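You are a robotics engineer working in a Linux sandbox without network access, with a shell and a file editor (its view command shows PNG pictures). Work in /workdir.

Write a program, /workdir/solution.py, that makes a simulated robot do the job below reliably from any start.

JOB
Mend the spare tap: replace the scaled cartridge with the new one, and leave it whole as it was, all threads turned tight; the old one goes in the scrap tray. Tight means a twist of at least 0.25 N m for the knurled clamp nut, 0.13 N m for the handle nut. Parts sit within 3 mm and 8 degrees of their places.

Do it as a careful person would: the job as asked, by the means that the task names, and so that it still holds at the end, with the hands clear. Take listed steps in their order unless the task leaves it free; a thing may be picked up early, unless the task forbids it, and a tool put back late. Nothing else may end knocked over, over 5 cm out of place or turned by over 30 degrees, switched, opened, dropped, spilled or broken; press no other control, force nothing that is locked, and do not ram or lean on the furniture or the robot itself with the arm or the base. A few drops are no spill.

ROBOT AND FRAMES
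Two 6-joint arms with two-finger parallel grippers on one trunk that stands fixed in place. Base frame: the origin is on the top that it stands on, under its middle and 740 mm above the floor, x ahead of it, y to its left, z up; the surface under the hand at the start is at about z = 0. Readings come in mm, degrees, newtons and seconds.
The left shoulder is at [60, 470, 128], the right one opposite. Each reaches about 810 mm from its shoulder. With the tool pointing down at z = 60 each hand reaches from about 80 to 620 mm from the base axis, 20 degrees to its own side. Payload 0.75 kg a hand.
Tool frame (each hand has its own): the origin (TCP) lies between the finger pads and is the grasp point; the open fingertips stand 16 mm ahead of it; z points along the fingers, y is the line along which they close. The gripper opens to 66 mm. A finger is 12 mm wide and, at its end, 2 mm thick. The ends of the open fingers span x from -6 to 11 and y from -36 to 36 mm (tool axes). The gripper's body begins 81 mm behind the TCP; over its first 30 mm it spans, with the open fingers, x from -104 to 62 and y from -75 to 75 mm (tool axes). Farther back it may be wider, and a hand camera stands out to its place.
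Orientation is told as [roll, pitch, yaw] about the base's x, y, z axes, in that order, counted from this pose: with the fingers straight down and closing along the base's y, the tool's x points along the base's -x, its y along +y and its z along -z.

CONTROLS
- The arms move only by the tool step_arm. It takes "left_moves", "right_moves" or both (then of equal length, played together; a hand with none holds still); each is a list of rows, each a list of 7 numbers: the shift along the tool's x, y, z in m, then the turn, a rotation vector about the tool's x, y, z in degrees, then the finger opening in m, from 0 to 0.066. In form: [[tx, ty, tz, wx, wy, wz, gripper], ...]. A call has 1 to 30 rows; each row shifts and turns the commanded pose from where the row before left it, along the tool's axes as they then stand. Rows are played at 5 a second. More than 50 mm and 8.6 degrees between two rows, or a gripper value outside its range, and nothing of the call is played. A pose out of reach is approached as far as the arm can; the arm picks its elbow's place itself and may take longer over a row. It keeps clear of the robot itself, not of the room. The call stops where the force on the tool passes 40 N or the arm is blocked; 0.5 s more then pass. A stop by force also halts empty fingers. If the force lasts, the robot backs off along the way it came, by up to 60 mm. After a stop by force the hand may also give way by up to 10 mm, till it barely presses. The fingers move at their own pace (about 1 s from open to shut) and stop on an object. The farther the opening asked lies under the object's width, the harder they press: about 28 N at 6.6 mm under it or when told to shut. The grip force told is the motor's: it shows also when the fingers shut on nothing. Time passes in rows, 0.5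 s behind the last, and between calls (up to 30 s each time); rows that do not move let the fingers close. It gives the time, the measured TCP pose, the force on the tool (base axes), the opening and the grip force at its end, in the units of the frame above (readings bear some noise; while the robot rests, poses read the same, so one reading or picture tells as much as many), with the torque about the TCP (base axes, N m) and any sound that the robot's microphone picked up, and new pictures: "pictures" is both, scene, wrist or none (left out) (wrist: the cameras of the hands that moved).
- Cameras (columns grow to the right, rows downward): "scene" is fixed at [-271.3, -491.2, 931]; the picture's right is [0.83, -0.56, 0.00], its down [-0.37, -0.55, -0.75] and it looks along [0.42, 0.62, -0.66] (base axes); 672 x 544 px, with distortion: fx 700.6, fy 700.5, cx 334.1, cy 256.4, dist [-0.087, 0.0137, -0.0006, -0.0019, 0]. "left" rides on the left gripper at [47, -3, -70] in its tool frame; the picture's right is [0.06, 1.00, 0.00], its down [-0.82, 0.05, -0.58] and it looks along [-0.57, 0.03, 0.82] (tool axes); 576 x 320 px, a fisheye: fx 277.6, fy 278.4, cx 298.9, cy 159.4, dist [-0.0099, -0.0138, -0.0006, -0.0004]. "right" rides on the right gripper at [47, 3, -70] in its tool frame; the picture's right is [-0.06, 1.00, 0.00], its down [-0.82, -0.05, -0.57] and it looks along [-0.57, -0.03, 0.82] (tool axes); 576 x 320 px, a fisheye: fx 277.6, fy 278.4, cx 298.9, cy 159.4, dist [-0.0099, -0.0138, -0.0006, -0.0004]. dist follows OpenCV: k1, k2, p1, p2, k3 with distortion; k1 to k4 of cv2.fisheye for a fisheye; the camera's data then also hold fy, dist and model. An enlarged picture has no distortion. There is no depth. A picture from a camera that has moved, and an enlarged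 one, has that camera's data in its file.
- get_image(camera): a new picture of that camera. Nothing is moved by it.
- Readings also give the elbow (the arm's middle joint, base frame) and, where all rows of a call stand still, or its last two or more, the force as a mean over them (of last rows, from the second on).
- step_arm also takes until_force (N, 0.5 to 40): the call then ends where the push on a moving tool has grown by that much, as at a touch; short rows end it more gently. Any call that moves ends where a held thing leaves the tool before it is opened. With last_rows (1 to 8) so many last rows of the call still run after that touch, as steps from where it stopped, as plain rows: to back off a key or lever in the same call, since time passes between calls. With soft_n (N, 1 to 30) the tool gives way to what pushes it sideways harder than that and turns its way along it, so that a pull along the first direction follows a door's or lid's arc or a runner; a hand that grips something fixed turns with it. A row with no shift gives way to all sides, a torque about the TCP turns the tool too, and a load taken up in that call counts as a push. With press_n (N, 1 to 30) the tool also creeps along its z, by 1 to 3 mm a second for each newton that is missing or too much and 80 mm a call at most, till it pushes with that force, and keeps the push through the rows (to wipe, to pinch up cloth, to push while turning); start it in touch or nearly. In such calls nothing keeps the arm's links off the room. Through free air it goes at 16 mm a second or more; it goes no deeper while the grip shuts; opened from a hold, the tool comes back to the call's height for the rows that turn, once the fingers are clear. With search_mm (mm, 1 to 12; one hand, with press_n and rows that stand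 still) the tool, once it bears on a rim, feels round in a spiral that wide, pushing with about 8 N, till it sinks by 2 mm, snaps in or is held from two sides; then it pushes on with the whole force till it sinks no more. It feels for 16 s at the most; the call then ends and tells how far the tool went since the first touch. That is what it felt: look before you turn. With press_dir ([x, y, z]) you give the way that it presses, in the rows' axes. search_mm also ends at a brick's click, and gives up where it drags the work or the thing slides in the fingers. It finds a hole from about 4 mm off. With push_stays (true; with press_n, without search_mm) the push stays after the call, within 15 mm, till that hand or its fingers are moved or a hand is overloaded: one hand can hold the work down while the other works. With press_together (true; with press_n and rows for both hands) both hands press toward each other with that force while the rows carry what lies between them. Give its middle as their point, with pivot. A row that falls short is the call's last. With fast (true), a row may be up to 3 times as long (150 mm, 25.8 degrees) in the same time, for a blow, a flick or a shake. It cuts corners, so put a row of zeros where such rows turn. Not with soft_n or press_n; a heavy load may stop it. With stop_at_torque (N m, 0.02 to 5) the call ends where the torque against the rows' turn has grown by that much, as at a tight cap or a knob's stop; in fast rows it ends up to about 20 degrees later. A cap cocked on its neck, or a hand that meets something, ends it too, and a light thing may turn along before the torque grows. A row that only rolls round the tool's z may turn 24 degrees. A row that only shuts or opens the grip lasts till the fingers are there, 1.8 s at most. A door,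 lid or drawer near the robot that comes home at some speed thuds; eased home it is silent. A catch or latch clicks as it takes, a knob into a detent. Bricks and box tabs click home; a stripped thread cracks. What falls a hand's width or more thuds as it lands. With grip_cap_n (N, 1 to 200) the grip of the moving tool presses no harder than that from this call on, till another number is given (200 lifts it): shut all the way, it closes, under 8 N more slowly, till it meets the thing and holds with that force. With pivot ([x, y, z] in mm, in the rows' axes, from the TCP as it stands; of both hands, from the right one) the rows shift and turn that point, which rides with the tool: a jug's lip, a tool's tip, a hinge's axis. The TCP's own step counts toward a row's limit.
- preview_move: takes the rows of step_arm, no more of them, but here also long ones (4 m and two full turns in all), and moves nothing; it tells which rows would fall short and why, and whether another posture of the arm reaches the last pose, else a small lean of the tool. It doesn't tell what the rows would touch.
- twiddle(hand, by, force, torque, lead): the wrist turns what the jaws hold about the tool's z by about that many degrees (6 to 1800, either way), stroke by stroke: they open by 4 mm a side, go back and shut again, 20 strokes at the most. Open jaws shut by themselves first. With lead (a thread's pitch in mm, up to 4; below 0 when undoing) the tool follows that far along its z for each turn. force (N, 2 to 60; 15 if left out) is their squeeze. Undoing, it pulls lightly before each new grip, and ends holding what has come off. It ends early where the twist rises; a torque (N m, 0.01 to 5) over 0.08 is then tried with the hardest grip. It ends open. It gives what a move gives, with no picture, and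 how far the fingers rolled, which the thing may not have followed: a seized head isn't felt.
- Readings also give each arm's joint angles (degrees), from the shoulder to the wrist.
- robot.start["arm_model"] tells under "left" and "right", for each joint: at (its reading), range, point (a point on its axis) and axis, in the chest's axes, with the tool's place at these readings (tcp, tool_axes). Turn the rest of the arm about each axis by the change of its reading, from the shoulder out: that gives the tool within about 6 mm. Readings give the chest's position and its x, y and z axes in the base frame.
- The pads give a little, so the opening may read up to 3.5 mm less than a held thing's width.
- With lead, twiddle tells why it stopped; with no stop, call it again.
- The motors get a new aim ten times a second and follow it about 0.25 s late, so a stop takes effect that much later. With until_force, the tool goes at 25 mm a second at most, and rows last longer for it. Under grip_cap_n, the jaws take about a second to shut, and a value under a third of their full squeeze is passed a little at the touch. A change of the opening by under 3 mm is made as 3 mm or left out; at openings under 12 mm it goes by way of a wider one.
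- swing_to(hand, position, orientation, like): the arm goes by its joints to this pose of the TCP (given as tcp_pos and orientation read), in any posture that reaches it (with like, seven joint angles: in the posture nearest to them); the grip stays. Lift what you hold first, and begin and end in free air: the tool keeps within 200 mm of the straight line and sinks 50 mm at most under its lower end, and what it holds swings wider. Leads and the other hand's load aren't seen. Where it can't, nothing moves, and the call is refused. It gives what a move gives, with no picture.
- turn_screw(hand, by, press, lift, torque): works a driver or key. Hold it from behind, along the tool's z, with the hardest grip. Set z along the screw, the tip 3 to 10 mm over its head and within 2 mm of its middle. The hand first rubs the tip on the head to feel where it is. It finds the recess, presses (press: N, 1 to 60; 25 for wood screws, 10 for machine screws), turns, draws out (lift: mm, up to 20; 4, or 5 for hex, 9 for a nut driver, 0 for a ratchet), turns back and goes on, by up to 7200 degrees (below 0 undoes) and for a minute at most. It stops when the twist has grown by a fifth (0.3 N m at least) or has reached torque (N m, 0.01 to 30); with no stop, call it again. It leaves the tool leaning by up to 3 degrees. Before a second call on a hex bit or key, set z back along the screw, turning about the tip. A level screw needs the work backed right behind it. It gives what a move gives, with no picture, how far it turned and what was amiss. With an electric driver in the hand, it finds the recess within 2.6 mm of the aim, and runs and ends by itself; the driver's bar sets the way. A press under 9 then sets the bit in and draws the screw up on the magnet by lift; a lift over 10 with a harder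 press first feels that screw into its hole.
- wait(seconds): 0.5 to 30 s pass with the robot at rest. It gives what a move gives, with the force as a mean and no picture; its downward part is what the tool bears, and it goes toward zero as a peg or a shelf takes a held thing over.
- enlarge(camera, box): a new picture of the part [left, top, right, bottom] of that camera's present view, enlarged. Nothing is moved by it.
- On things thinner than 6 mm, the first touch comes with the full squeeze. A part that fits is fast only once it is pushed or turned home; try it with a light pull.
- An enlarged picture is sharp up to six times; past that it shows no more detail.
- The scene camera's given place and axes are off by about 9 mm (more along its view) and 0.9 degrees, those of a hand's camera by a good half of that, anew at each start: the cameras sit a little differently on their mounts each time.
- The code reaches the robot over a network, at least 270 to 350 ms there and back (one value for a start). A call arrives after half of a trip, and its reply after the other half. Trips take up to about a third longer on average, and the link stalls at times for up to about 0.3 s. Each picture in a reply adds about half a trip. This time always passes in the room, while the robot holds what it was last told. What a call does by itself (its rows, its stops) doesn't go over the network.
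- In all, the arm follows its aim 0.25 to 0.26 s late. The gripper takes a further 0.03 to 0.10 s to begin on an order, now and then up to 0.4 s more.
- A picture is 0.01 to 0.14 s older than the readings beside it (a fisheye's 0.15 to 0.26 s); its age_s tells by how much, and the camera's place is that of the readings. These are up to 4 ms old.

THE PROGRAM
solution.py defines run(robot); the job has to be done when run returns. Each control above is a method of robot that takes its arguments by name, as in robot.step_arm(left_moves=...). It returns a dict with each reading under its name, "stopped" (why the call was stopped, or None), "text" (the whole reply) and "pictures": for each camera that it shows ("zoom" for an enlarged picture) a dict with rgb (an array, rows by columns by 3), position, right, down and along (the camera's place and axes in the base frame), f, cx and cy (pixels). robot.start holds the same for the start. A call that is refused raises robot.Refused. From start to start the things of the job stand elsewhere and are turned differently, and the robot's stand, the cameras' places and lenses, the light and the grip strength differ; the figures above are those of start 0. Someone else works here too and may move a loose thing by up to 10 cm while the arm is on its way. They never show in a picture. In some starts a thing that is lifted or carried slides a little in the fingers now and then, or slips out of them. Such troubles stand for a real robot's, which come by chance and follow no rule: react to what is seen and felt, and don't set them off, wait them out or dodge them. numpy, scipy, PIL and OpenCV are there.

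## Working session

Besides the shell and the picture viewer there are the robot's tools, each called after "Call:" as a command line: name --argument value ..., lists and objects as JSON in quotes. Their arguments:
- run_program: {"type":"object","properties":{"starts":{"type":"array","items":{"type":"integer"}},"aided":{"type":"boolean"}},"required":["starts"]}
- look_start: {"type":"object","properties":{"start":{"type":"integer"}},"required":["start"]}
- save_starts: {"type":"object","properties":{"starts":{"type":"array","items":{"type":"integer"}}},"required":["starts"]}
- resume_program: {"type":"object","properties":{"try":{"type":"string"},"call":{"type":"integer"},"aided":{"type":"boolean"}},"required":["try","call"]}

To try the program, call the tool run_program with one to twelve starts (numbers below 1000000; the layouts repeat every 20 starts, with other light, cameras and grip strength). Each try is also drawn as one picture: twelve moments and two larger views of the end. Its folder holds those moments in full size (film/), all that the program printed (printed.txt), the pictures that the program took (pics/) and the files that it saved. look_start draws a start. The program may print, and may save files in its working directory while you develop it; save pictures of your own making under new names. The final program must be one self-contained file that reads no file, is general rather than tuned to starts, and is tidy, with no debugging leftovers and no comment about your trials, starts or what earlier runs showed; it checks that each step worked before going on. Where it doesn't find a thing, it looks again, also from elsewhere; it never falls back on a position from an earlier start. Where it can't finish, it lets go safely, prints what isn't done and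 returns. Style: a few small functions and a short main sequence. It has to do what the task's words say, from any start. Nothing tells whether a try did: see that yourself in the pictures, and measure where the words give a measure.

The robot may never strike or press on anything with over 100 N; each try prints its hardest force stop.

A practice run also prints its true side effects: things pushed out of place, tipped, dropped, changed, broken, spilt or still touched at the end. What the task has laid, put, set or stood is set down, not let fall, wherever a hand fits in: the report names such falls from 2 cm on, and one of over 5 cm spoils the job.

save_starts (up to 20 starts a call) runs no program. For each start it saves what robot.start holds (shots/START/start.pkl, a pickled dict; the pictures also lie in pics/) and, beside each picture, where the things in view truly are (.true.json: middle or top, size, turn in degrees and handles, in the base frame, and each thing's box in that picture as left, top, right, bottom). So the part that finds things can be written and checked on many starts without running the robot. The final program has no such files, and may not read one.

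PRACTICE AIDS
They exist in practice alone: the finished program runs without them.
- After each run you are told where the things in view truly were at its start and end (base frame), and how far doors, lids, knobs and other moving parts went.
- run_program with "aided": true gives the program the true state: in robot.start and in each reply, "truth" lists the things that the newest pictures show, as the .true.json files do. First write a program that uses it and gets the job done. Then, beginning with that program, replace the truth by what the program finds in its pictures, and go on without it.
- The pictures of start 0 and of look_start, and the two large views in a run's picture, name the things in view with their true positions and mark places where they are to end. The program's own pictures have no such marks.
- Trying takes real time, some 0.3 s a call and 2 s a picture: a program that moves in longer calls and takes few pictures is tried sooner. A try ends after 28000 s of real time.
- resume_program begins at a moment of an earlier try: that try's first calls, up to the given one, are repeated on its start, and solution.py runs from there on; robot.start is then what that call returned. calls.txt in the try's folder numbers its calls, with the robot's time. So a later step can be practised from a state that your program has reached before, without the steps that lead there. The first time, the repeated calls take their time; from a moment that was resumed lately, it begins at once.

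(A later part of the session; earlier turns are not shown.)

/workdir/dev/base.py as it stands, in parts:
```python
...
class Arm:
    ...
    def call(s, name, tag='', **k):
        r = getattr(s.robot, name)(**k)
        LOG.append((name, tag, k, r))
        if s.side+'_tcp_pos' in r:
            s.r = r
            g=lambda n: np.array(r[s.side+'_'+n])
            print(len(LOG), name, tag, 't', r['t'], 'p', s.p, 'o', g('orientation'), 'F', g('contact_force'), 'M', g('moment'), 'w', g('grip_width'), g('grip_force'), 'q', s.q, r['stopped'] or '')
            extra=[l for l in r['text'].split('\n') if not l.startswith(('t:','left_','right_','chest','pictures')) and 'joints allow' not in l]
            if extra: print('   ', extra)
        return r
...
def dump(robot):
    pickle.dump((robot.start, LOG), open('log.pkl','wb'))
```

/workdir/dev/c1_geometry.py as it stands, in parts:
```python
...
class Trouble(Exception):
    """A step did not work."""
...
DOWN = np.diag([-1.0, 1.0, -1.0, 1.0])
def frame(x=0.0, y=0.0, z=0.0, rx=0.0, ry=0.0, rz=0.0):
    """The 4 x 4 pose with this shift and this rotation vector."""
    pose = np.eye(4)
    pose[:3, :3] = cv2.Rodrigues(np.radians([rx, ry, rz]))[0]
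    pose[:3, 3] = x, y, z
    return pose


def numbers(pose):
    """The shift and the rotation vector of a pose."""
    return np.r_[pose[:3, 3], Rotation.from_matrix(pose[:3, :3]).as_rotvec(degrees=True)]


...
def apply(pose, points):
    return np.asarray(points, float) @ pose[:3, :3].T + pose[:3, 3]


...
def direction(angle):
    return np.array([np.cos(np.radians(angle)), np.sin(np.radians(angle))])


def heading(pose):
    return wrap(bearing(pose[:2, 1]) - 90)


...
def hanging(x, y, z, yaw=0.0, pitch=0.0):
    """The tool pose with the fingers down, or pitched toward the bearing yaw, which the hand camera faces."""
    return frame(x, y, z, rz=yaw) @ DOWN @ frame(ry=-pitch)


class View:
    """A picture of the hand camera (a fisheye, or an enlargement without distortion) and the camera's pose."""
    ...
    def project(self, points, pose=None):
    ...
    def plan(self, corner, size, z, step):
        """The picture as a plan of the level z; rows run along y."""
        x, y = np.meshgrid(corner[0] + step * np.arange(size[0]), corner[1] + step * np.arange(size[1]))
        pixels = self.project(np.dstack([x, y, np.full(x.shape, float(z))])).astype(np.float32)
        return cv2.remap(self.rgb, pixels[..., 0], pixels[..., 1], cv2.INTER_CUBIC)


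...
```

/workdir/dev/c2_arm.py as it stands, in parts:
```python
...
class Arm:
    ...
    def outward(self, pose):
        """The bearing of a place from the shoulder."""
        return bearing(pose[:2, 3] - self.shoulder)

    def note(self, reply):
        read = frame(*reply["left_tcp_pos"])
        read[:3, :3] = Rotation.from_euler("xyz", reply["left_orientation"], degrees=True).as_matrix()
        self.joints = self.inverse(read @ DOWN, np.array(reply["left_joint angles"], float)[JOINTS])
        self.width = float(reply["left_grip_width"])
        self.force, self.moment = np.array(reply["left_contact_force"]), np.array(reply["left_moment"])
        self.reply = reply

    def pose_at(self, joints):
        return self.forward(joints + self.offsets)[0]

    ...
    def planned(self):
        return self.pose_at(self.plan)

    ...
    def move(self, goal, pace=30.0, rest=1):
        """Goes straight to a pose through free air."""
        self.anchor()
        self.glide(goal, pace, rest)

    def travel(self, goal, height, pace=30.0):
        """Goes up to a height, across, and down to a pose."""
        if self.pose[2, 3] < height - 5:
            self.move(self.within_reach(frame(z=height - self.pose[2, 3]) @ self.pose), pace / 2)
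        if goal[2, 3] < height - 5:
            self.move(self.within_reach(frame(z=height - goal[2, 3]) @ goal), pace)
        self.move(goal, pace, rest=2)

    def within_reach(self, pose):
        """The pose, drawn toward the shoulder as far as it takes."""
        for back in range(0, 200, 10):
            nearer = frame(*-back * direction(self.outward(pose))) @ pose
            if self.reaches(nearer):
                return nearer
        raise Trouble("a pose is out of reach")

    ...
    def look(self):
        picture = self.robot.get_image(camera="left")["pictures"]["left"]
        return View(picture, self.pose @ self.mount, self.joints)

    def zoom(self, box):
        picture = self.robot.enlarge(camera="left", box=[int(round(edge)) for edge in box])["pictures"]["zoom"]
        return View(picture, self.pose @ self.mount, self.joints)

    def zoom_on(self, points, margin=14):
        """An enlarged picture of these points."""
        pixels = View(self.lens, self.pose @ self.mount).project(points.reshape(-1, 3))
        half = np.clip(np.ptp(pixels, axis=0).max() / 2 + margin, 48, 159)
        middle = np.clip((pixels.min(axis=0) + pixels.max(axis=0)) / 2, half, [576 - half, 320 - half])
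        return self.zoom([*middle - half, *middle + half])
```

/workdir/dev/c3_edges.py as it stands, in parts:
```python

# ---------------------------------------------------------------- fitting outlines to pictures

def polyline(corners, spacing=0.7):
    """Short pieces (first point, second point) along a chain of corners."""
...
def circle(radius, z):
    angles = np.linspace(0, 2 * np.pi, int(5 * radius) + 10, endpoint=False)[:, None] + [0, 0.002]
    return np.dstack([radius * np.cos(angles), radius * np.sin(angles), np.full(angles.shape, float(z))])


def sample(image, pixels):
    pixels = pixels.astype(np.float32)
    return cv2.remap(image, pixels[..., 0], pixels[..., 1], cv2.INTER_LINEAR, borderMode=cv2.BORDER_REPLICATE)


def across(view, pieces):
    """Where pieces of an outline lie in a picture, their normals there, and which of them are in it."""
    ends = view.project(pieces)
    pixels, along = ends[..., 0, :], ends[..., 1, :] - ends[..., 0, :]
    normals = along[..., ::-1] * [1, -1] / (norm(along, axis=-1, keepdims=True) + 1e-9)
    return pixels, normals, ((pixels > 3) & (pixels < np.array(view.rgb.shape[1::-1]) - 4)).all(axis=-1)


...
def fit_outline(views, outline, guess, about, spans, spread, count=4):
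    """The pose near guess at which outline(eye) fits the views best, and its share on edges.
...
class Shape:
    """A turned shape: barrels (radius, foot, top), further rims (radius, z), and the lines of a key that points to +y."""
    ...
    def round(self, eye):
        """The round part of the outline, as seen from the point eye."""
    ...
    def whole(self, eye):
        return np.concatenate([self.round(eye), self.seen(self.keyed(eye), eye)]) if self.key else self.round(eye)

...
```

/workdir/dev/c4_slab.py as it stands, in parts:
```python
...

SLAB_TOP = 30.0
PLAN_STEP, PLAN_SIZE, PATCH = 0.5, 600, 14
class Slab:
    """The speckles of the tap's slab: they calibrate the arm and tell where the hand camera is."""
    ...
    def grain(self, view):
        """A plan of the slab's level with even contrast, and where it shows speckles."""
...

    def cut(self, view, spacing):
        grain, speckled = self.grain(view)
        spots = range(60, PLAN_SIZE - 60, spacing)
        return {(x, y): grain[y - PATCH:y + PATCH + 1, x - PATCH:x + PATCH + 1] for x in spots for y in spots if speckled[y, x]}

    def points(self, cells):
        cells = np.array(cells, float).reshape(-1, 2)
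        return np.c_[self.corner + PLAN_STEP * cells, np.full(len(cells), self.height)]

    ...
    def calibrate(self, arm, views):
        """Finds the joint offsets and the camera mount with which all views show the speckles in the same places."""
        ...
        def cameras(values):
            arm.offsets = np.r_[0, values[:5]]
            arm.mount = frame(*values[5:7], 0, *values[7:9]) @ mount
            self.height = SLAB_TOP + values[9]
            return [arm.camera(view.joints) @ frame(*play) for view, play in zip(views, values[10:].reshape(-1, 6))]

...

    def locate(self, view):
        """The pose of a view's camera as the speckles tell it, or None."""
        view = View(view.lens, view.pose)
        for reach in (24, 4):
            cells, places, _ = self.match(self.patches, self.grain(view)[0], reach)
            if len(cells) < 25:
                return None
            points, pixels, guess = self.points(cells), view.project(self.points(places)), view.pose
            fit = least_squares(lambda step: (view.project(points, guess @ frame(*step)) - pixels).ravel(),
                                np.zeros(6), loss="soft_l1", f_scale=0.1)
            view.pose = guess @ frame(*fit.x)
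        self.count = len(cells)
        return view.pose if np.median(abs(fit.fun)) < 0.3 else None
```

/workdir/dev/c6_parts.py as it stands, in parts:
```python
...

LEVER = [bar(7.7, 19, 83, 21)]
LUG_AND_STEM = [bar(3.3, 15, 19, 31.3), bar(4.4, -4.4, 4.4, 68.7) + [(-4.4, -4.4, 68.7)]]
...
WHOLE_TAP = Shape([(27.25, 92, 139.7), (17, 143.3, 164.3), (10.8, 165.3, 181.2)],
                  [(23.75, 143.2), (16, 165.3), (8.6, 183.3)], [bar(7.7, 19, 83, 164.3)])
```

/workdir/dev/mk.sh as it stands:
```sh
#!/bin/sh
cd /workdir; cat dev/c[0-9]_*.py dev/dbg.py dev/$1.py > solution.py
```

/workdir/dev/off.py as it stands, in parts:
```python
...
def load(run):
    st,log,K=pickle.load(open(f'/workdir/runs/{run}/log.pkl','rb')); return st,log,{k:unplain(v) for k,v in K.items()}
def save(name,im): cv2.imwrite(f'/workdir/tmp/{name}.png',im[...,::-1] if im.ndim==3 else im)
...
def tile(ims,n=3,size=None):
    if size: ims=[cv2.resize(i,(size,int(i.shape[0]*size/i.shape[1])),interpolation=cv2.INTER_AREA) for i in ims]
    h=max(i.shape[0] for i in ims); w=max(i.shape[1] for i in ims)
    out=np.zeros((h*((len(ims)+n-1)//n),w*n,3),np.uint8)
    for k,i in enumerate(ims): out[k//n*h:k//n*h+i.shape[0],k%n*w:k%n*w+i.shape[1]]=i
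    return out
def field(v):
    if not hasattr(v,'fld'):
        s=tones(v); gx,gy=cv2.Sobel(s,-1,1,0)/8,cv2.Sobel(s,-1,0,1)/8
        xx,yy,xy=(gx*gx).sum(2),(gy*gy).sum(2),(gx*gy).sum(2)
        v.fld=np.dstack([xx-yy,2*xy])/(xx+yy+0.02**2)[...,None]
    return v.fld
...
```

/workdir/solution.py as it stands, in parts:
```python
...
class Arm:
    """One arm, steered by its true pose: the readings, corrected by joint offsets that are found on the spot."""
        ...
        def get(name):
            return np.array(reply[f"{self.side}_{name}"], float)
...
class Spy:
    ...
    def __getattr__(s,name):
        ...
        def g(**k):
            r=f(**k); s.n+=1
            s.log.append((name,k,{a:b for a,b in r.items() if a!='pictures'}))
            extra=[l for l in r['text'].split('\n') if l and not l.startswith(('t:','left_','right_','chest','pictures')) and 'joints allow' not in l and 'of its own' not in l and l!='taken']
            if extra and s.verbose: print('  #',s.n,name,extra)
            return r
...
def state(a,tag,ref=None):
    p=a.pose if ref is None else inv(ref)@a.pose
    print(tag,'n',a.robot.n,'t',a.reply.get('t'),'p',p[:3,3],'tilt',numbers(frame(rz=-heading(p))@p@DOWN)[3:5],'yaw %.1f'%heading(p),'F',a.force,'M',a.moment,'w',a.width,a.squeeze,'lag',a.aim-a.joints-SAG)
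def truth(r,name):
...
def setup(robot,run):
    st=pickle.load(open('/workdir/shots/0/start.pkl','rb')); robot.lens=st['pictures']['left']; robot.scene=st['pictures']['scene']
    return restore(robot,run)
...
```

```bash
cd /workdir; rm dev/c5_cal.py; mv dev/c6_parts.py dev/c5_parts.py; sed -i 's/bar(7.7, 19, 83, 21)/bar(7.7, 19, 82, 19)/; s/bar(7.7, 19, 83, 164.3)/bar(7.7, 19, 82, 162.3)/' dev/c5_parts.py
python3 - <<'E'
p='/workdir/dev/c4_slab.py'; s=open(p).read()
s=s.replace('SLAB_TOP = 30.0','SLAB_TOP = 33.0')
s=s.replace('''    def cut(self''','''    def middle(self, view):
        """The middle of the largest speckled patch in a view, or None."""
        count, _, stats, centres = cv2.connectedComponentsWithStats(self.grain(view)[1].astype(np.uint8))
        if count > 1 and stats[1:, 4].max() * PLAN_STEP ** 2 > 3000:
            return self.points(centres[1 + stats[1:, 4].argmax()])[0, :2]

    def cut(self''')
s=s.replace('arm.camera(view.joints) @ frame(*play)','arm.pose_at(view.joints) @ arm.mount @ frame(*play)')
s=s.replace('''    def locate(self, view):
        """The pose of a view's camera as the speckles tell it, or None."""
        view = View(view.lens, view.pose)
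''','''    def locate(self, picture, guess):
        """The pose of a picture's camera as the speckles tell it, or None."""
        view = View(picture, guess)
''')
open(p,'w').write(s)
E
cat > dev/c6_tap.py <<'E'


# ---------------------------------------------------------------- finding the tap

FINGER = ([(12.42, 11.46, -5), (8.29, 1.94, 16)], [(8.29, -0.11, 16), (-1.65, -0.11, 16), (-12.56, 2.96, -15)])


def look_down(arm, place, height):
    """Takes the hand camera to where it has a free view of a place on the table."""
    yaw = arm.outward(frame(*place))
    arm.travel(arm.within_reach(hanging(*place - direction(yaw) * (0.33 * height - 22), height, yaw)), height)
    return arm.look()


def fit_mount(arm):
    """Corrects the camera's mount by the outline of the open fingers; tells whether that worked."""
    view = arm.zoom([175, 55, 435, 315])
    view.pose = arm.mount
    finger = np.concatenate([polyline(chain) for chain in FINGER]) + [0, arm.width / 2, 0]
    fingers, share = fit_outline([view], lambda _: np.concatenate([finger, finger * [1, -1, 1]]), np.eye(4), np.eye(4),
                                 [10, 10, 10, 0, 0, 0], [4, 4, 4, 0.3, 0.3, 0.6])
    if share > 0.6:
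        arm.mount = inv(fingers) @ arm.mount
    return share > 0.6


def find_slab(arm):
    for place in ((280, 220), (280, 400), (280, 40), (430, 220), (130, 150)):
        middle = Slab(place).middle(look_down(arm, np.array(place, float), 270))
        if middle is not None:
            return Slab(middle).middle(look_down(arm, middle, 270))


def circle_round(arm, middle):
    """Views of a place from many sides, heights and leans."""
    for yaw, height, pitch in ((0, 290, 0), (50, 245, -12), (100, 285, 8), (75, 240, 0), (20, 240, 10),
                               (-20, 250, -15), (-60, 290, -5), (-100, 245, 0), (-130, 270, -12)):
        back = 40 + np.tan(np.radians(pitch)) * (height - 60)
        arm.move(hanging(*middle - direction(yaw) * back, height, yaw, pitch), rest=2)
        yield arm.look()


class Tap:
    """The tap's pose: the origin on the table under its axis, y along the spout. Its slab keeps it up to date."""

    def __init__(self, arm):
        self.arm, self.drift = arm, np.eye(4)
        middle = find_slab(arm)
        if middle is None:
            raise Trouble("the tap was not found")
        if not fit_mount(arm):
            raise Trouble("the fingers were not seen")
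        self.slab, views = Slab(middle), list(circle_round(arm, middle))
        self.slab.calibrate(arm, views)
        guess = frame(*middle)
        self.on_slab, _ = WHOLE_TAP.fit(views, guess, guess @ frame(z=140), [70, 70, 0, 0, 0, 180], [5, 5, 1, 0.1, 0.1, 5])
        views = [self.close_up(yaw) for yaw in (-90, 0, 90)]
        self.on_slab, share = WHOLE_TAP.fit(views, self.on_slab, self.on_slab @ frame(z=140), [2, 2, 0, 0, 0, 3],
                                            [3, 3, 1, 0.02, 0.02, 3])
        if share < 0.35:
            raise Trouble("the tap was not recognised")

    @property
    def pose(self):
        return self.drift @ self.on_slab

    def close_up(self, yaw):
        self.arm.move(self.pose @ hanging(0, 0, 225, yaw), rest=2)
        self.sight()
        view = self.arm.zoom_on(apply(self.pose, np.concatenate([circle(28, 110), circle(30, 183)])))
        view.pose = inv(self.drift) @ view.pose
        return view

    def sight(self):
        """Takes the tap's pose anew from where the hand is."""
        view = self.arm.look()
        camera = self.slab.locate(view.lens, inv(self.drift) @ view.pose)
        if camera is None:
            raise Trouble("the tap's slab is not where it was")
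        self.drift = view.pose @ inv(camera)
        return self.pose
E
cat > dev/dbg.py <<'E'
import pickle, sys, traceback, time, functools
np.set_printoptions(precision=2, suppress=True, linewidth=170)
KEEP={}; SHOTS=[]; G={}
class Spy:
    def __init__(s,robot): s.r=robot; s.start=robot.start; s.Refused=robot.Refused; s.n=0; s.log=[]; s.t=0
    def __getattr__(s,name):
        f=getattr(s.r,name)
        def g(**k):
            r=f(**k); s.n+=1; s.t=r.get('t',s.t)
            s.log.append((name,k,{a:b for a,b in r.items() if a not in('pictures','text')}))
            if r.get('truth'): G.setdefault('truth',{}).update({t['name']:t for t in r['truth']})
            extra=[l for l in r['text'].split('\n') if l and not l.startswith(('t:','left_','right_','chest','pictures')) and 'joints allow' not in l and 'of its own' not in l and l!='taken']
            if extra: print('  #',s.n,name,extra)
            return r
        return g
def state(a,tag,ref=None):
    p=a.pose if ref is None else inv(ref)@a.pose
    print(tag,'n',a.robot.n,'p',p[:3,3],'tilt',numbers(frame(rz=-heading(p))@p@DOWN)[3:5],'yaw %.1f'%heading(p),'F',a.force,'M',a.moment,'w',a.width,'dz %.2f'%(a.pose[2,3]-a.planned[2,3]))
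def tell(a,*names):
    for t in a.robot.get_image(camera='scene').get('truth',[]):
        if any(n in t['name'] for n in names): print('   truth',{k:v for k,v in t.items() if k not in('box','size')})
def short(v):
    if isinstance(v,np.ndarray) and v.shape==(4,4): return str(numbers(v))
    if isinstance(v,tuple): return '('+', '.join(short(x) for x in v)+')'
    if isinstance(v,(float,np.floating)): return '%.2f'%v
    if isinstance(v,Shape): return getattr(v,'name','tap')
    if isinstance(v,(View,Arm,Tap,Slab,list,dict)) or callable(v) or type(v).__name__=='Job': return '.'
    return str(v)
def trace(owner,name,args=True):
    f=owner[name] if isinstance(owner,dict) else getattr(owner,name)
    def g(*a,**k):
        G['d']=G.get('d',0)+1
        try: r=f(*a,**k)
        except Exception as e: print(' '*G['d']+name,'RAISES',repr(e),'n',G['spy'].n); raise
        finally: G['d']-=1
        print(' '*G['d']+name,*( [short(x) for x in a if short(x)!='.'] if args else []),'->',short(r),'n',G['spy'].n,'t %.0f'%G['spy'].t); sys.stdout.flush()
        return r
    if isinstance(owner,dict): owner[name]=g
    else: setattr(owner,name,g)
_fit=Shape.fit
def fit(self,views,guess,about,spans,spread):
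    pose,share=_fit(self,views,guess,about,spans,spread)
    v=views[0]; im=v.rgb.copy()
    for p in v.project(apply(pose,self.whole(apply(inv(pose),v.pose[:3,3])))[:,0]):
        if abs(p).max()<5000: cv2.circle(im,tuple(int(round(c)) for c in p),1,(0,255,0),-1)
    k=len(SHOTS); cv2.putText(im,'%d %s %.2f n%d'%(k,getattr(self,'name','tap'),share,G['spy'].n),(5,25),0,0.8,(255,255,0),2)
    cv2.imwrite('fit%03d.jpg'%k,im[...,::-1])
    SHOTS.append((getattr(self,'name','tap'),[('View',{**x.lens,'rgb':cv2.imencode('.png',x.rgb)[1]},x.pose,x.joints) for x in views],guess,about,spans,spread,pose,share))
    print(' '*G.get('d',0)+' fit',k,getattr(self,'name','tap'),'off',numbers(inv(about)@pose@inv(guess)@about),'share %.2f'%share)
    return pose,share
Shape.fit=fit
def plain(v):
    if isinstance(v,View): return ('View',v.lens,v.pose,v.joints)
    if isinstance(v,list): return [plain(x) for x in v]
    return v
def dev_run(robot,main):
    sys.stdout=open('out.txt','w'); spy=G['spy']=Spy(robot)
    try: main(spy)
    except Exception: traceback.print_exc(file=sys.stdout)
    finally:
        print('cpu',time.process_time())
        pickle.dump((robot.start,spy.log,{k:plain(v) for k,v in KEEP.items()}),open('log.pkl','wb')); pickle.dump(SHOTS,open('fits.pkl','wb')); sys.stdout.close(); sys.stdout=sys.__stdout__
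def parts(): return {k:v for k,v in globals().items() if isinstance(v,Part)}
def keep_state(a,tap,tag):
    pickle.dump(dict(arm={k:v for k,v in a.__dict__.items() if k not in('robot','reply')},slab=tap.slab.__dict__,tap=(tap.drift,tap.on_slab),
        parts={k:{x:y for x,y in v.__dict__.items() if x in('pose','held')} for k,v in parts().items()}),open(f'state_{tag}.pkl','wb'))
    print('STATE',tag,'call',G.get('base',0)+a.robot.n)
def restore(robot,run,tag,base=0):
    S=pickle.load(open(f'/workdir/runs/{run}/state_{tag}.pkl','rb')); G['base']=base
    a=Arm.__new__(Arm); a.__dict__.update(S['arm']); a.robot=robot; a.note(robot.wait(seconds=0.5))
    tap=Tap.__new__(Tap); tap.arm=a; tap.slab=Slab.__new__(Slab); tap.slab.__dict__.update(S['slab']); tap.drift,tap.on_slab=S['tap']
    for k,v in S['parts'].items(): globals()[k].__dict__.update(v)
    return a,tap
def side(a,name,p,r=48):
    L=pickle.load(open('/workdir/shots/0/start.pkl','rb'))['pictures']['scene']
    q=apply(inv(View(L).pose),np.array(p,float)+[-10,-5,0]); c=q[:2]/q[2]*L['f']+[L['cx'],L['cy']]
    KEEP.setdefault(name,[]).append(View(a.robot.enlarge(camera='scene',box=[int(c[0]-r),int(c[1]-r),int(c[0]+r),int(c[1]+r)])['pictures']['zoom']))
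E
cat > dev/e1.py <<'E'
def main(robot):
    a=Arm(robot)
    for n in ('fit_mount','find_slab'): trace(globals(),n)
    trace(Tap,'sight'); trace(Slab,'middle'); trace(globals(),'fit_outline',False)
    tap=Tap(a); print('offsets',a.offsets,'slab',tap.slab.height,np.median(norm(tap.slab.miss,axis=1)),len(tap.slab.patches),'play',tap.slab.found[10:].reshape(-1,6).std(0))
    keep_state(a,tap,'cal')
def run(robot): dev_run(robot,main)
E
cat > dev/out.sh <<'E'
#!/bin/sh
cd /workdir; n=${1:-$(ls runs | tail -1 | cut -c1-3)}; for d in runs/${n}_*/; do echo "== $d $(wc -l < ${d}calls.txt) calls"; if [ -n "$2" ]; then grep -E "$2" ${d}out.txt; else cat ${d}out.txt; fi; done
E
cat > dev/fits.py <<'E'
import sys,cv2,glob,numpy as np
# fits.py cols size run:k/k/k run:a-b ...
cols,size=int(sys.argv[1]),int(sys.argv[2]); ims=[]
for a in sys.argv[3:]:
    run,ks=a.split(':')
    for d in sorted(glob.glob(f'/workdir/runs/{run}*')):
        for k in ks.split('/'):
            for i in (range(int(k.split('-')[0]),int(k.split('-')[1])+1) if '-' in k else [int(k)]):
                im=cv2.imread(f'{d}/fit{i:03d}.jpg')
                if im is not None: ims.append(cv2.resize(im,(size,int(size*im.shape[0]/im.shape[1])),interpolation=cv2.INTER_AREA))
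out=np.zeros((size*((len(ims)+cols-1)//cols),size*cols,3),np.uint8)
for k,i in enumerate(ims): out[k//cols*size:k//cols*size+i.shape[0],k%cols*size:k%cols*size+size]=i[:size]
cv2.imwrite('/workdir/tmp/a.png',out)
E
sh dev/mk.sh e1
```

```text
(no output)
```

Call:
run_program --starts '[0,7,11]' --aided true

```text
start 0: the program ran to its end; ended at 87 s after 32 calls; force stops 0; side effects: none; picture: runs/019_start0/film.png
truly, at the start (base frame, mm): new cartridge middle [69.0, 69.0, 41.0], turned -1.0 degrees; tap handle middle [270.0, 237.0, 154.0], turned -180.0 degrees; dome cover middle [270.0, 202.0, 117.0], turned 180.0 degrees; handle nut middle [270.0, 203.0, 174.0], turned -180.0 degrees; scrap top [287.0, -13.0, 4.0], turned 125.0 degrees; water filter base middle [270.0, -518.0, 34.0], turned -90.0 degrees; housing seal middle [405.0, -427.0, 19.0], turned -90.0 degrees; housing seal middle [405.0, -517.0, 19.0], turned -90.0 degrees; sediment cartridge middle [305.0, -282.0, 50.0], turned -90.0 degrees; seal rest middle [405.0, -517.0, 8.0], turned -90.0 degrees; carbon cartridge middle [205.0, -282.0, 50.0], turned -90.0 degrees; mineral cartridge middle [405.0, -282.0, 50.0], turned -90.0 degrees; housing seal middle [405.0, -607.0, 19.0], turned -90.0 degrees; spare tap body middle [270.0, 243.0, 58.0], turned 180.0 degrees; leaflet middle [576.0, -517.0, 133.0], turned -90.0 degrees; flow knob middle [325.0, -203.0, 13.0], turned -90.0 degrees
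truly, at the end (base frame, mm): new cartridge middle [69.0, 69.0, 41.0], turned -1.0 degrees; tap handle middle [270.0, 237.0, 154.0], turned -180.0 degrees; dome cover middle [270.0, 202.0, 117.0], turned 180.0 degrees; handle nut middle [270.0, 203.0, 174.0], turned -180.0 degrees; scrap top [287.0, -13.0, 4.0], turned 125.0 degrees; spare tap body middle [270.0, 243.0, 58.0], turned 180.0 degrees; leaflet middle [524.0, 92.0, 133.0], turned -97.0 degrees; scrap tray middle [287.0, -13.0, 11.0], turned 125.0 degrees; water filter base middle [270.0, -518.0, 34.0], turned -90.0 degrees; housing seal middle [405.0, -427.0, 19.0], turned -90.0 degrees; housing seal middle [405.0, -517.0, 19.0], turned -90.0 degrees; sediment cartridge middle [305.0, -282.0, 50.0], turned -90.0 degrees; seal rest middle [405.0, -517.0, 8.0], turned -90.0 degrees; carbon cartridge middle [205.0, -282.0, 50.0], turned -90.0 degrees; mineral cartridge middle [405.0, -282.0, 50.0], turned -90.0 degrees; housing seal middle [405.0, -607.0, 19.0], turned -90.0 degrees

start 7: the program ran to its end; ended at 15 s after 9 calls; force stops 0; side effects: none; picture: runs/019_start7/film.png
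truly, at the start (base frame, mm): new cartridge middle [264.0, -24.0, 41.0], turned 81.0 degrees; tap handle middle [320.0, 187.0, 154.0], turned -180.0 degrees; dome cover middle [320.0, 152.0, 117.0], turned 180.0 degrees; handle nut middle [320.0, 153.0, 174.0], turned -180.0 degrees; scrap top [428.0, -22.0, 4.0], turned -104.0 degrees; carbon cartridge middle [255.0, -332.0, 50.0], turned -90.0 degrees; sediment cartridge middle [355.0, -332.0, 50.0], turned -90.0 degrees; water filter base middle [320.0, -568.0, 34.0], turned -90.0 degrees; spare tap body middle [320.0, 193.0, 58.0], turned 180.0 degrees; mineral cartridge middle [455.0, -332.0, 50.0], turned -90.0 degrees; housing seal middle [455.0, -477.0, 19.0], turned -90.0 degrees; housing seal middle [455.0, -567.0, 19.0], turned -90.0 degrees; seal rest middle [455.0, -567.0, 8.0], turned -90.0 degrees; leaflet middle [595.0, 281.0, 133.0], turned -86.0 degrees; inlet elbow middle [275.0, -244.0, 18.0], turned -90.0 degrees; flow knob middle [375.0, -253.0, 13.0], turned -90.0 degrees
truly, at the end (base frame, mm): new cartridge middle [264.0, -24.0, 41.0], turned 81.0 degrees; tap handle middle [320.0, 187.0, 154.0], turned -180.0 degrees; dome cover middle [320.0, 152.0, 117.0], turned 180.0 degrees; handle nut middle [320.0, 153.0, 174.0], turned -180.0 degrees; scrap top [428.0, -22.0, 4.0], turned -104.0 degrees; spare tap body middle [320.0, 193.0, 58.0], turned 180.0 degrees; carbon cartridge middle [255.0, -332.0, 50.0], turned -90.0 degrees; sediment cartridge middle [355.0, -332.0, 50.0], turned -90.0 degrees; leaflet middle [595.0, 281.0, 133.0], turned -86.0 degrees; water filter base middle [320.0, -568.0, 34.0], turned -90.0 degrees; scrap tray middle [428.0, -22.0, 11.0], turned -104.0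 degrees; mineral cartridge middle [455.0, -332.0, 50.0], turned -90.0 degrees; housing seal middle [455.0, -477.0, 19.0], turned -90.0 degrees; housing seal middle [455.0, -567.0, 19.0], turned -90.0 degrees; seal rest middle [455.0, -567.0, 8.0], turned -90.0 degrees; inlet elbow middle [275.0, -244.0, 18.0], turned -90.0 degrees

start 11: the program ran to its end; ended at 86 s after 32 calls; force stops 0; side effects: none; picture: runs/019_start11/film.png
truly, at the start (base frame, mm): new cartridge middle [317.0, -165.0, 41.0], turned -58.0 degrees; tap handle middle [320.0, 187.0, 154.0], turned -180.0 degrees; dome cover middle [320.0, 152.0, 117.0], turned 180.0 degrees; handle nut middle [320.0, 153.0, 174.0], turned -180.0 degrees; scrap top [377.0, -1.0, 4.0], turned -89.0 degrees; spare tap body middle [320.0, 193.0, 58.0], turned 180.0 degrees; carbon cartridge middle [255.0, -332.0, 50.0], turned -90.0 degrees; sediment cartridge middle [355.0, -332.0, 50.0], turned -90.0 degrees; water filter base middle [320.0, -568.0, 34.0], turned -90.0 degrees; housing seal middle [455.0, -477.0, 19.0], turned -90.0 degrees; mineral cartridge middle [455.0, -332.0, 50.0], turned -90.0 degrees; housing seal middle [455.0, -567.0, 19.0], turned -90.0 degrees; seal rest middle [455.0, -567.0, 8.0], turned -90.0 degrees; inlet elbow middle [275.0, -244.0, 18.0], turned -90.0 degrees; flow knob middle [375.0, -253.0, 13.0], turned -90.0 degrees; scrap tray middle [377.0, -1.0, 11.0], turned -89.0 degrees
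truly, at the end (base frame, mm): new cartridge middle [317.0, -165.0, 41.0], turned -58.0 degrees; tap handle middle [320.0, 187.0, 154.0], turned -180.0 degrees; dome cover middle [320.0, 152.0, 117.0], turned 180.0 degrees; handle nut middle [320.0, 153.0, 174.0], turned -180.0 degrees; scrap top [377.0, -1.0, 4.0], turned -89.0 degrees; spare tap body middle [320.0, 193.0, 58.0], turned 180.0 degrees; scrap tray middle [377.0, -1.0, 11.0], turned -89.0 degrees; carbon cartridge middle [255.0, -332.0, 50.0], turned -90.0 degrees; sediment cartridge middle [355.0, -332.0, 50.0], turned -90.0 degrees; water filter base middle [320.0, -568.0, 34.0], turned -90.0 degrees; leaflet middle [610.0, 75.0, 133.0], turned -85.0 degrees; housing seal middle [455.0, -477.0, 19.0], turned -90.0 degrees; mineral cartridge middle [455.0, -332.0, 50.0], turned -90.0 degrees; housing seal middle [455.0, -567.0, 19.0], turned -90.0 degrees; seal rest middle [455.0, -567.0, 8.0], turned -90.0 degrees; inlet elbow middle [275.0, -244.0, 18.0], turned -90.0 degrees
```

```bash
cd /workdir; sh dev/out.sh; python3 dev/fits.py 3 450 019:1
```

```text
== runs/019_start0/ 32 calls
 middle -> [257.04 219.57] n 2 t 3
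 middle -> [259.32 223.6 ] n 4 t 5
find_slab -> [259.32 223.6 ] n 4 t 5
 fit_outline -> ([ 0.06  4.16 -2.67  0.15  0.06 -0.48], 0.94) n 5 t 5
fit_mount -> True n 5 t 5
fit_outline -> ([280.63 207.98  -0.58  -0.02  -0.     0.  ], 0.73) n 23 t 40
fit_outline -> ([280.63 207.98  -0.58  -0.02  -0.    -1.03], 0.62) n 23 t 40
fit_outline -> ([280.6  208.    -0.62  -0.04   0.01  -0.66], 0.73) n 23 t 40
 fit 0 tap off [ 21.31 -15.52  -0.62  -0.04   0.01  -0.66] share 0.73
sight -> [280.6  207.67  -0.56  -0.06   0.01  -0.7 ] n 25 t 74
sight -> [280.31 208.43  -0.53  -0.06   0.25  -0.74] n 28 t 80
sight -> [279.89 208.17  -0.79  -0.08  -0.02  -0.73] n 31 t 86
fit_outline -> ([280.23 208.15  -0.    -0.04   0.01  -0.66], 0.49) n 32 t 86
fit_outline -> ([280.23 208.15  -0.    -0.04   0.01   0.88], 0.25) n 32 t 86
fit_outline -> ([280.19 208.17   0.22  -0.04   0.01   0.8 ], 0.45) n 32 t 86
 fit 1 tap off [-0.41  0.17  0.84 -0.    0.    1.46] share 0.45
offsets [ 0.    0.22  0.05 -2.18 -1.91  1.25] slab 33.075223239984645 0.09299557676227962 594 play [0.25 0.25 0.27 0.04 0.05 0.04]
STATE cal call 32
cpu 37.429129798
== runs/019_start11/ 32 calls
 middle -> [317.29 189.98] n 2 t 3
 middle -> [312.44 176.22] n 4 t 5
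find_slab -> [312.44 176.22] n 4 t 5
 fit_outline -> ([-2.06 -5.5   5.11  0.05  0.04  0.28], 0.91) n 5 t 5
fit_mount -> True n 5 t 5
fit_outline -> ([322.1  149.85  -1.15  -0.01  -0.    -0.  ], 0.71) n 23 t 39
fit_outline -> ([322.1  149.85  -1.15  -0.01  -0.    -2.19], 0.59) n 23 t 39
fit_outline -> ([322.18 149.83  -1.34  -0.03  -0.01  -1.86], 0.69) n 23 t 39
 fit 0 tap off [  9.73 -26.32  -1.34  -0.03  -0.01  -1.86] share 0.69
sight -> [321.7  149.44  -1.1    0.03   0.12  -1.92] n 25 t 73
sight -> [322.17 150.18  -1.51  -0.03   0.19  -1.87] n 28 t 79
sight -> [321.9  150.21  -1.53   0.02  -0.02  -1.88] n 31 t 84
fit_outline -> ([321.8  150.01  -0.97  -0.02  -0.01  -1.86], 0.51) n 32 t 84
fit_outline -> ([321.8  150.01  -0.97  -0.02  -0.    -1.26], 0.28) n 32 t 84
fit_outline -> ([321.77 150.04  -1.02  -0.02  -0.    -1.31], 0.47) n 32 t 84
 fit 1 tap off [-0.42  0.19  0.32  0.    0.    0.55] share 0.47
offsets [ 0.    0.15  0.13  1.3  -1.28  0.22] slab 32.60846619034767 0.11195339397686237 656 play [0.11 0.23 0.22 0.04 0.04 0.03]
STATE cal call 32
cpu 38.14245031
== runs/019_start7/ 9 calls
 middle -> [331.88 186.07] n 2 t 3
 middle -> [338.86 165.18] n 4 t 5
find_slab -> [338.86 165.18] n 4 t 5
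 fit_outline -> ([-0.22 -3.4   4.33  0.04  0.1  -0.06], 0.94) n 5 t 5
fit_mount -> True n 5 t 5
Traceback (most recent call last):
  File "solution.py", line 771, in dev_run
    try: main(spy)
         ~~~~^^^^^
  File "solution.py", line 795, in main
    tap=Tap(a); print('offsets',a.offsets,'slab',tap.slab.height,np.median(norm(tap.slab.miss,axis=1)),len(tap.slab.patches),'play',tap.slab.found[10:].reshape(-1,6).std(0))
  File "solution.py", line 685, in __init__
    self.slab, views = Slab(middle), list(circle_round(arm, middle))
                                     ~~~~^^^^^^^^^^^^^^^^^^^^^^^^^^^
  File "solution.py", line 671, in circle_round
    arm.move(hanging(*middle - direction(yaw) * back, height, yaw, pitch), rest=2)
    ~~~~~~~~^^^^^^^^^^^^^^^^^^^^^^^^^^^^^^^^^^^^^^^^^^^^^^^^^^^^^^^^^^^^^^^^^^^^^^
  File "solution.py", line 258, in move
    self.glide(goal, pace, rest)
    ~~~~~~~~~~^^^^^^^^^^^^^^^^^^
  File "solution.py", line 247, in glide
    for self.plan in self.line(goal, pace):
                     ~~~~~~~~~^^^^^^^^^^^^
  File "solution.py", line 233, in line
    start, turn = self.planned, self.solve(goal) - self.plan
                                ~~~~~~~~~~^^^^^^
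  File "solution.py", line 174, in solve
    joints = self.inverse(goal, np.array([waist, 0, 100, 0, 80, waist + heading(goal)])) - self.offsets
             ~~~~~~~~~~~~^^^^^^^^^^^^^^^^^^^^^^^^^^^^^^^^^^^^^^^^^^^^^^^^^^^^^^^^^^^^^^^
  File "solution.py", line 169, in inverse
    raise Trouble("a pose is out of reach")
<run_path>.Trouble: a pose is out of reach
cpu 1.890810035[ WARN:0@0.066] global loadsave.cpp:275 findDecoder imread_('/workdir/runs/019_start7/fit001.jpg'): can't open/read file: check file path/integrity
```

View /workdir/tmp/a.png

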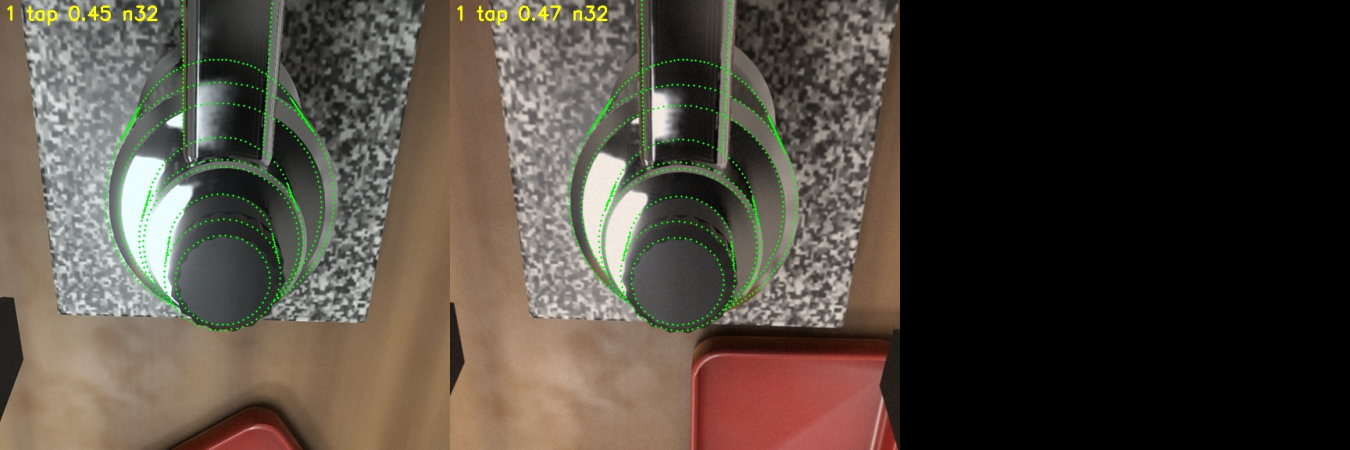

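```bash
cd /workdir; cat >> dev/off.py <<'E'
def fits(run):
    out=[]
    for name,vs,guess,about,spans,spread,pose,share in pickle.load(open(glob.glob(f'/workdir/runs/{run}*/fits.pkl')[0],'rb')):
        out.append(dict(name=name,views=[View({**v[1],'rgb':cv2.imdecode(v[1]['rgb'],1)},v[2],v[3]) for v in vs],guess=guess,about=about,spans=spans,spread=spread,pose=pose,share=share))
    return out
E
cat > tmp/p2.py <<'E'
exec(open('/workdir/dev/off.py').read())
ims=[]
for run in ('019_start0','019_start11'):
    F=fits(run); T=F[1]['pose']; V=F[0]['views']
    acc=np.median([v.plan(T[:2,3]-[100,110],(400,560),33+T[2,3],0.5) for v in V],axis=0).astype(np.uint8)[::-1].copy()
    for k in range(0,400,20): acc[::8,k]=(0,255,0)
    for k in range(0,560,20): acc[k,::8]=(0,255,0)
    ims.append(acc)
    def sc(pieces,TT):
        s=0
        for v in V:
            p,n,ins=across(v,apply(TT,pieces)); d=np.c_[n[:,0]**2-n[:,1]**2,2*n[:,0]*n[:,1]]
            s+=np.mean((sample(field(v),p[None])[0]*d).sum(1)*ins)
        return s/len(V)
    for sgn in (-1,1): print(sorted([(round(float(sc(polyline([(sgn*w,-70,33),(sgn*w,100,33)],2),frame(*T[:3,3],rz=a))),2),float(w),float(a)) for w in np.arange(66,74,0.5) for a in np.arange(-3,4,0.25)],reverse=True)[:2])
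    for y0 in (-80,115): print(sorted([(round(float(sc(polyline([(-60,y,33),(60,y,33)],2),frame(*T[:3,3],rz=a))),2),float(y),float(a)) for y in y0+np.arange(-10,10,0.5) for a in np.arange(-3,4,0.5)],reverse=True)[:2])
save('a',tile(ims,2))
E
python3 tmp/p2.py
```

```text
[(0.63, 69.0, 1.5), (0.63, 69.0, 1.25)]
[(0.6, 71.0, 0.25), (0.6, 71.0, 0.0)]
[(0.43, -80.0, -0.5), (0.43, -80.0, -1.0)]
[(0.39, 119.5, 0.0), (0.39, 119.5, -0.5)]
[(0.72, 70.0, 0.0), (0.72, 70.0, -0.25)]
[(0.63, 71.0, -0.75), (0.63, 71.0, -1.0)]
[(0.58, -80.0, -0.5), (0.57, -79.5, 0.0)]
[(0.37, 120.5, -1.0), (0.37, 120.0, 0.0)]
```

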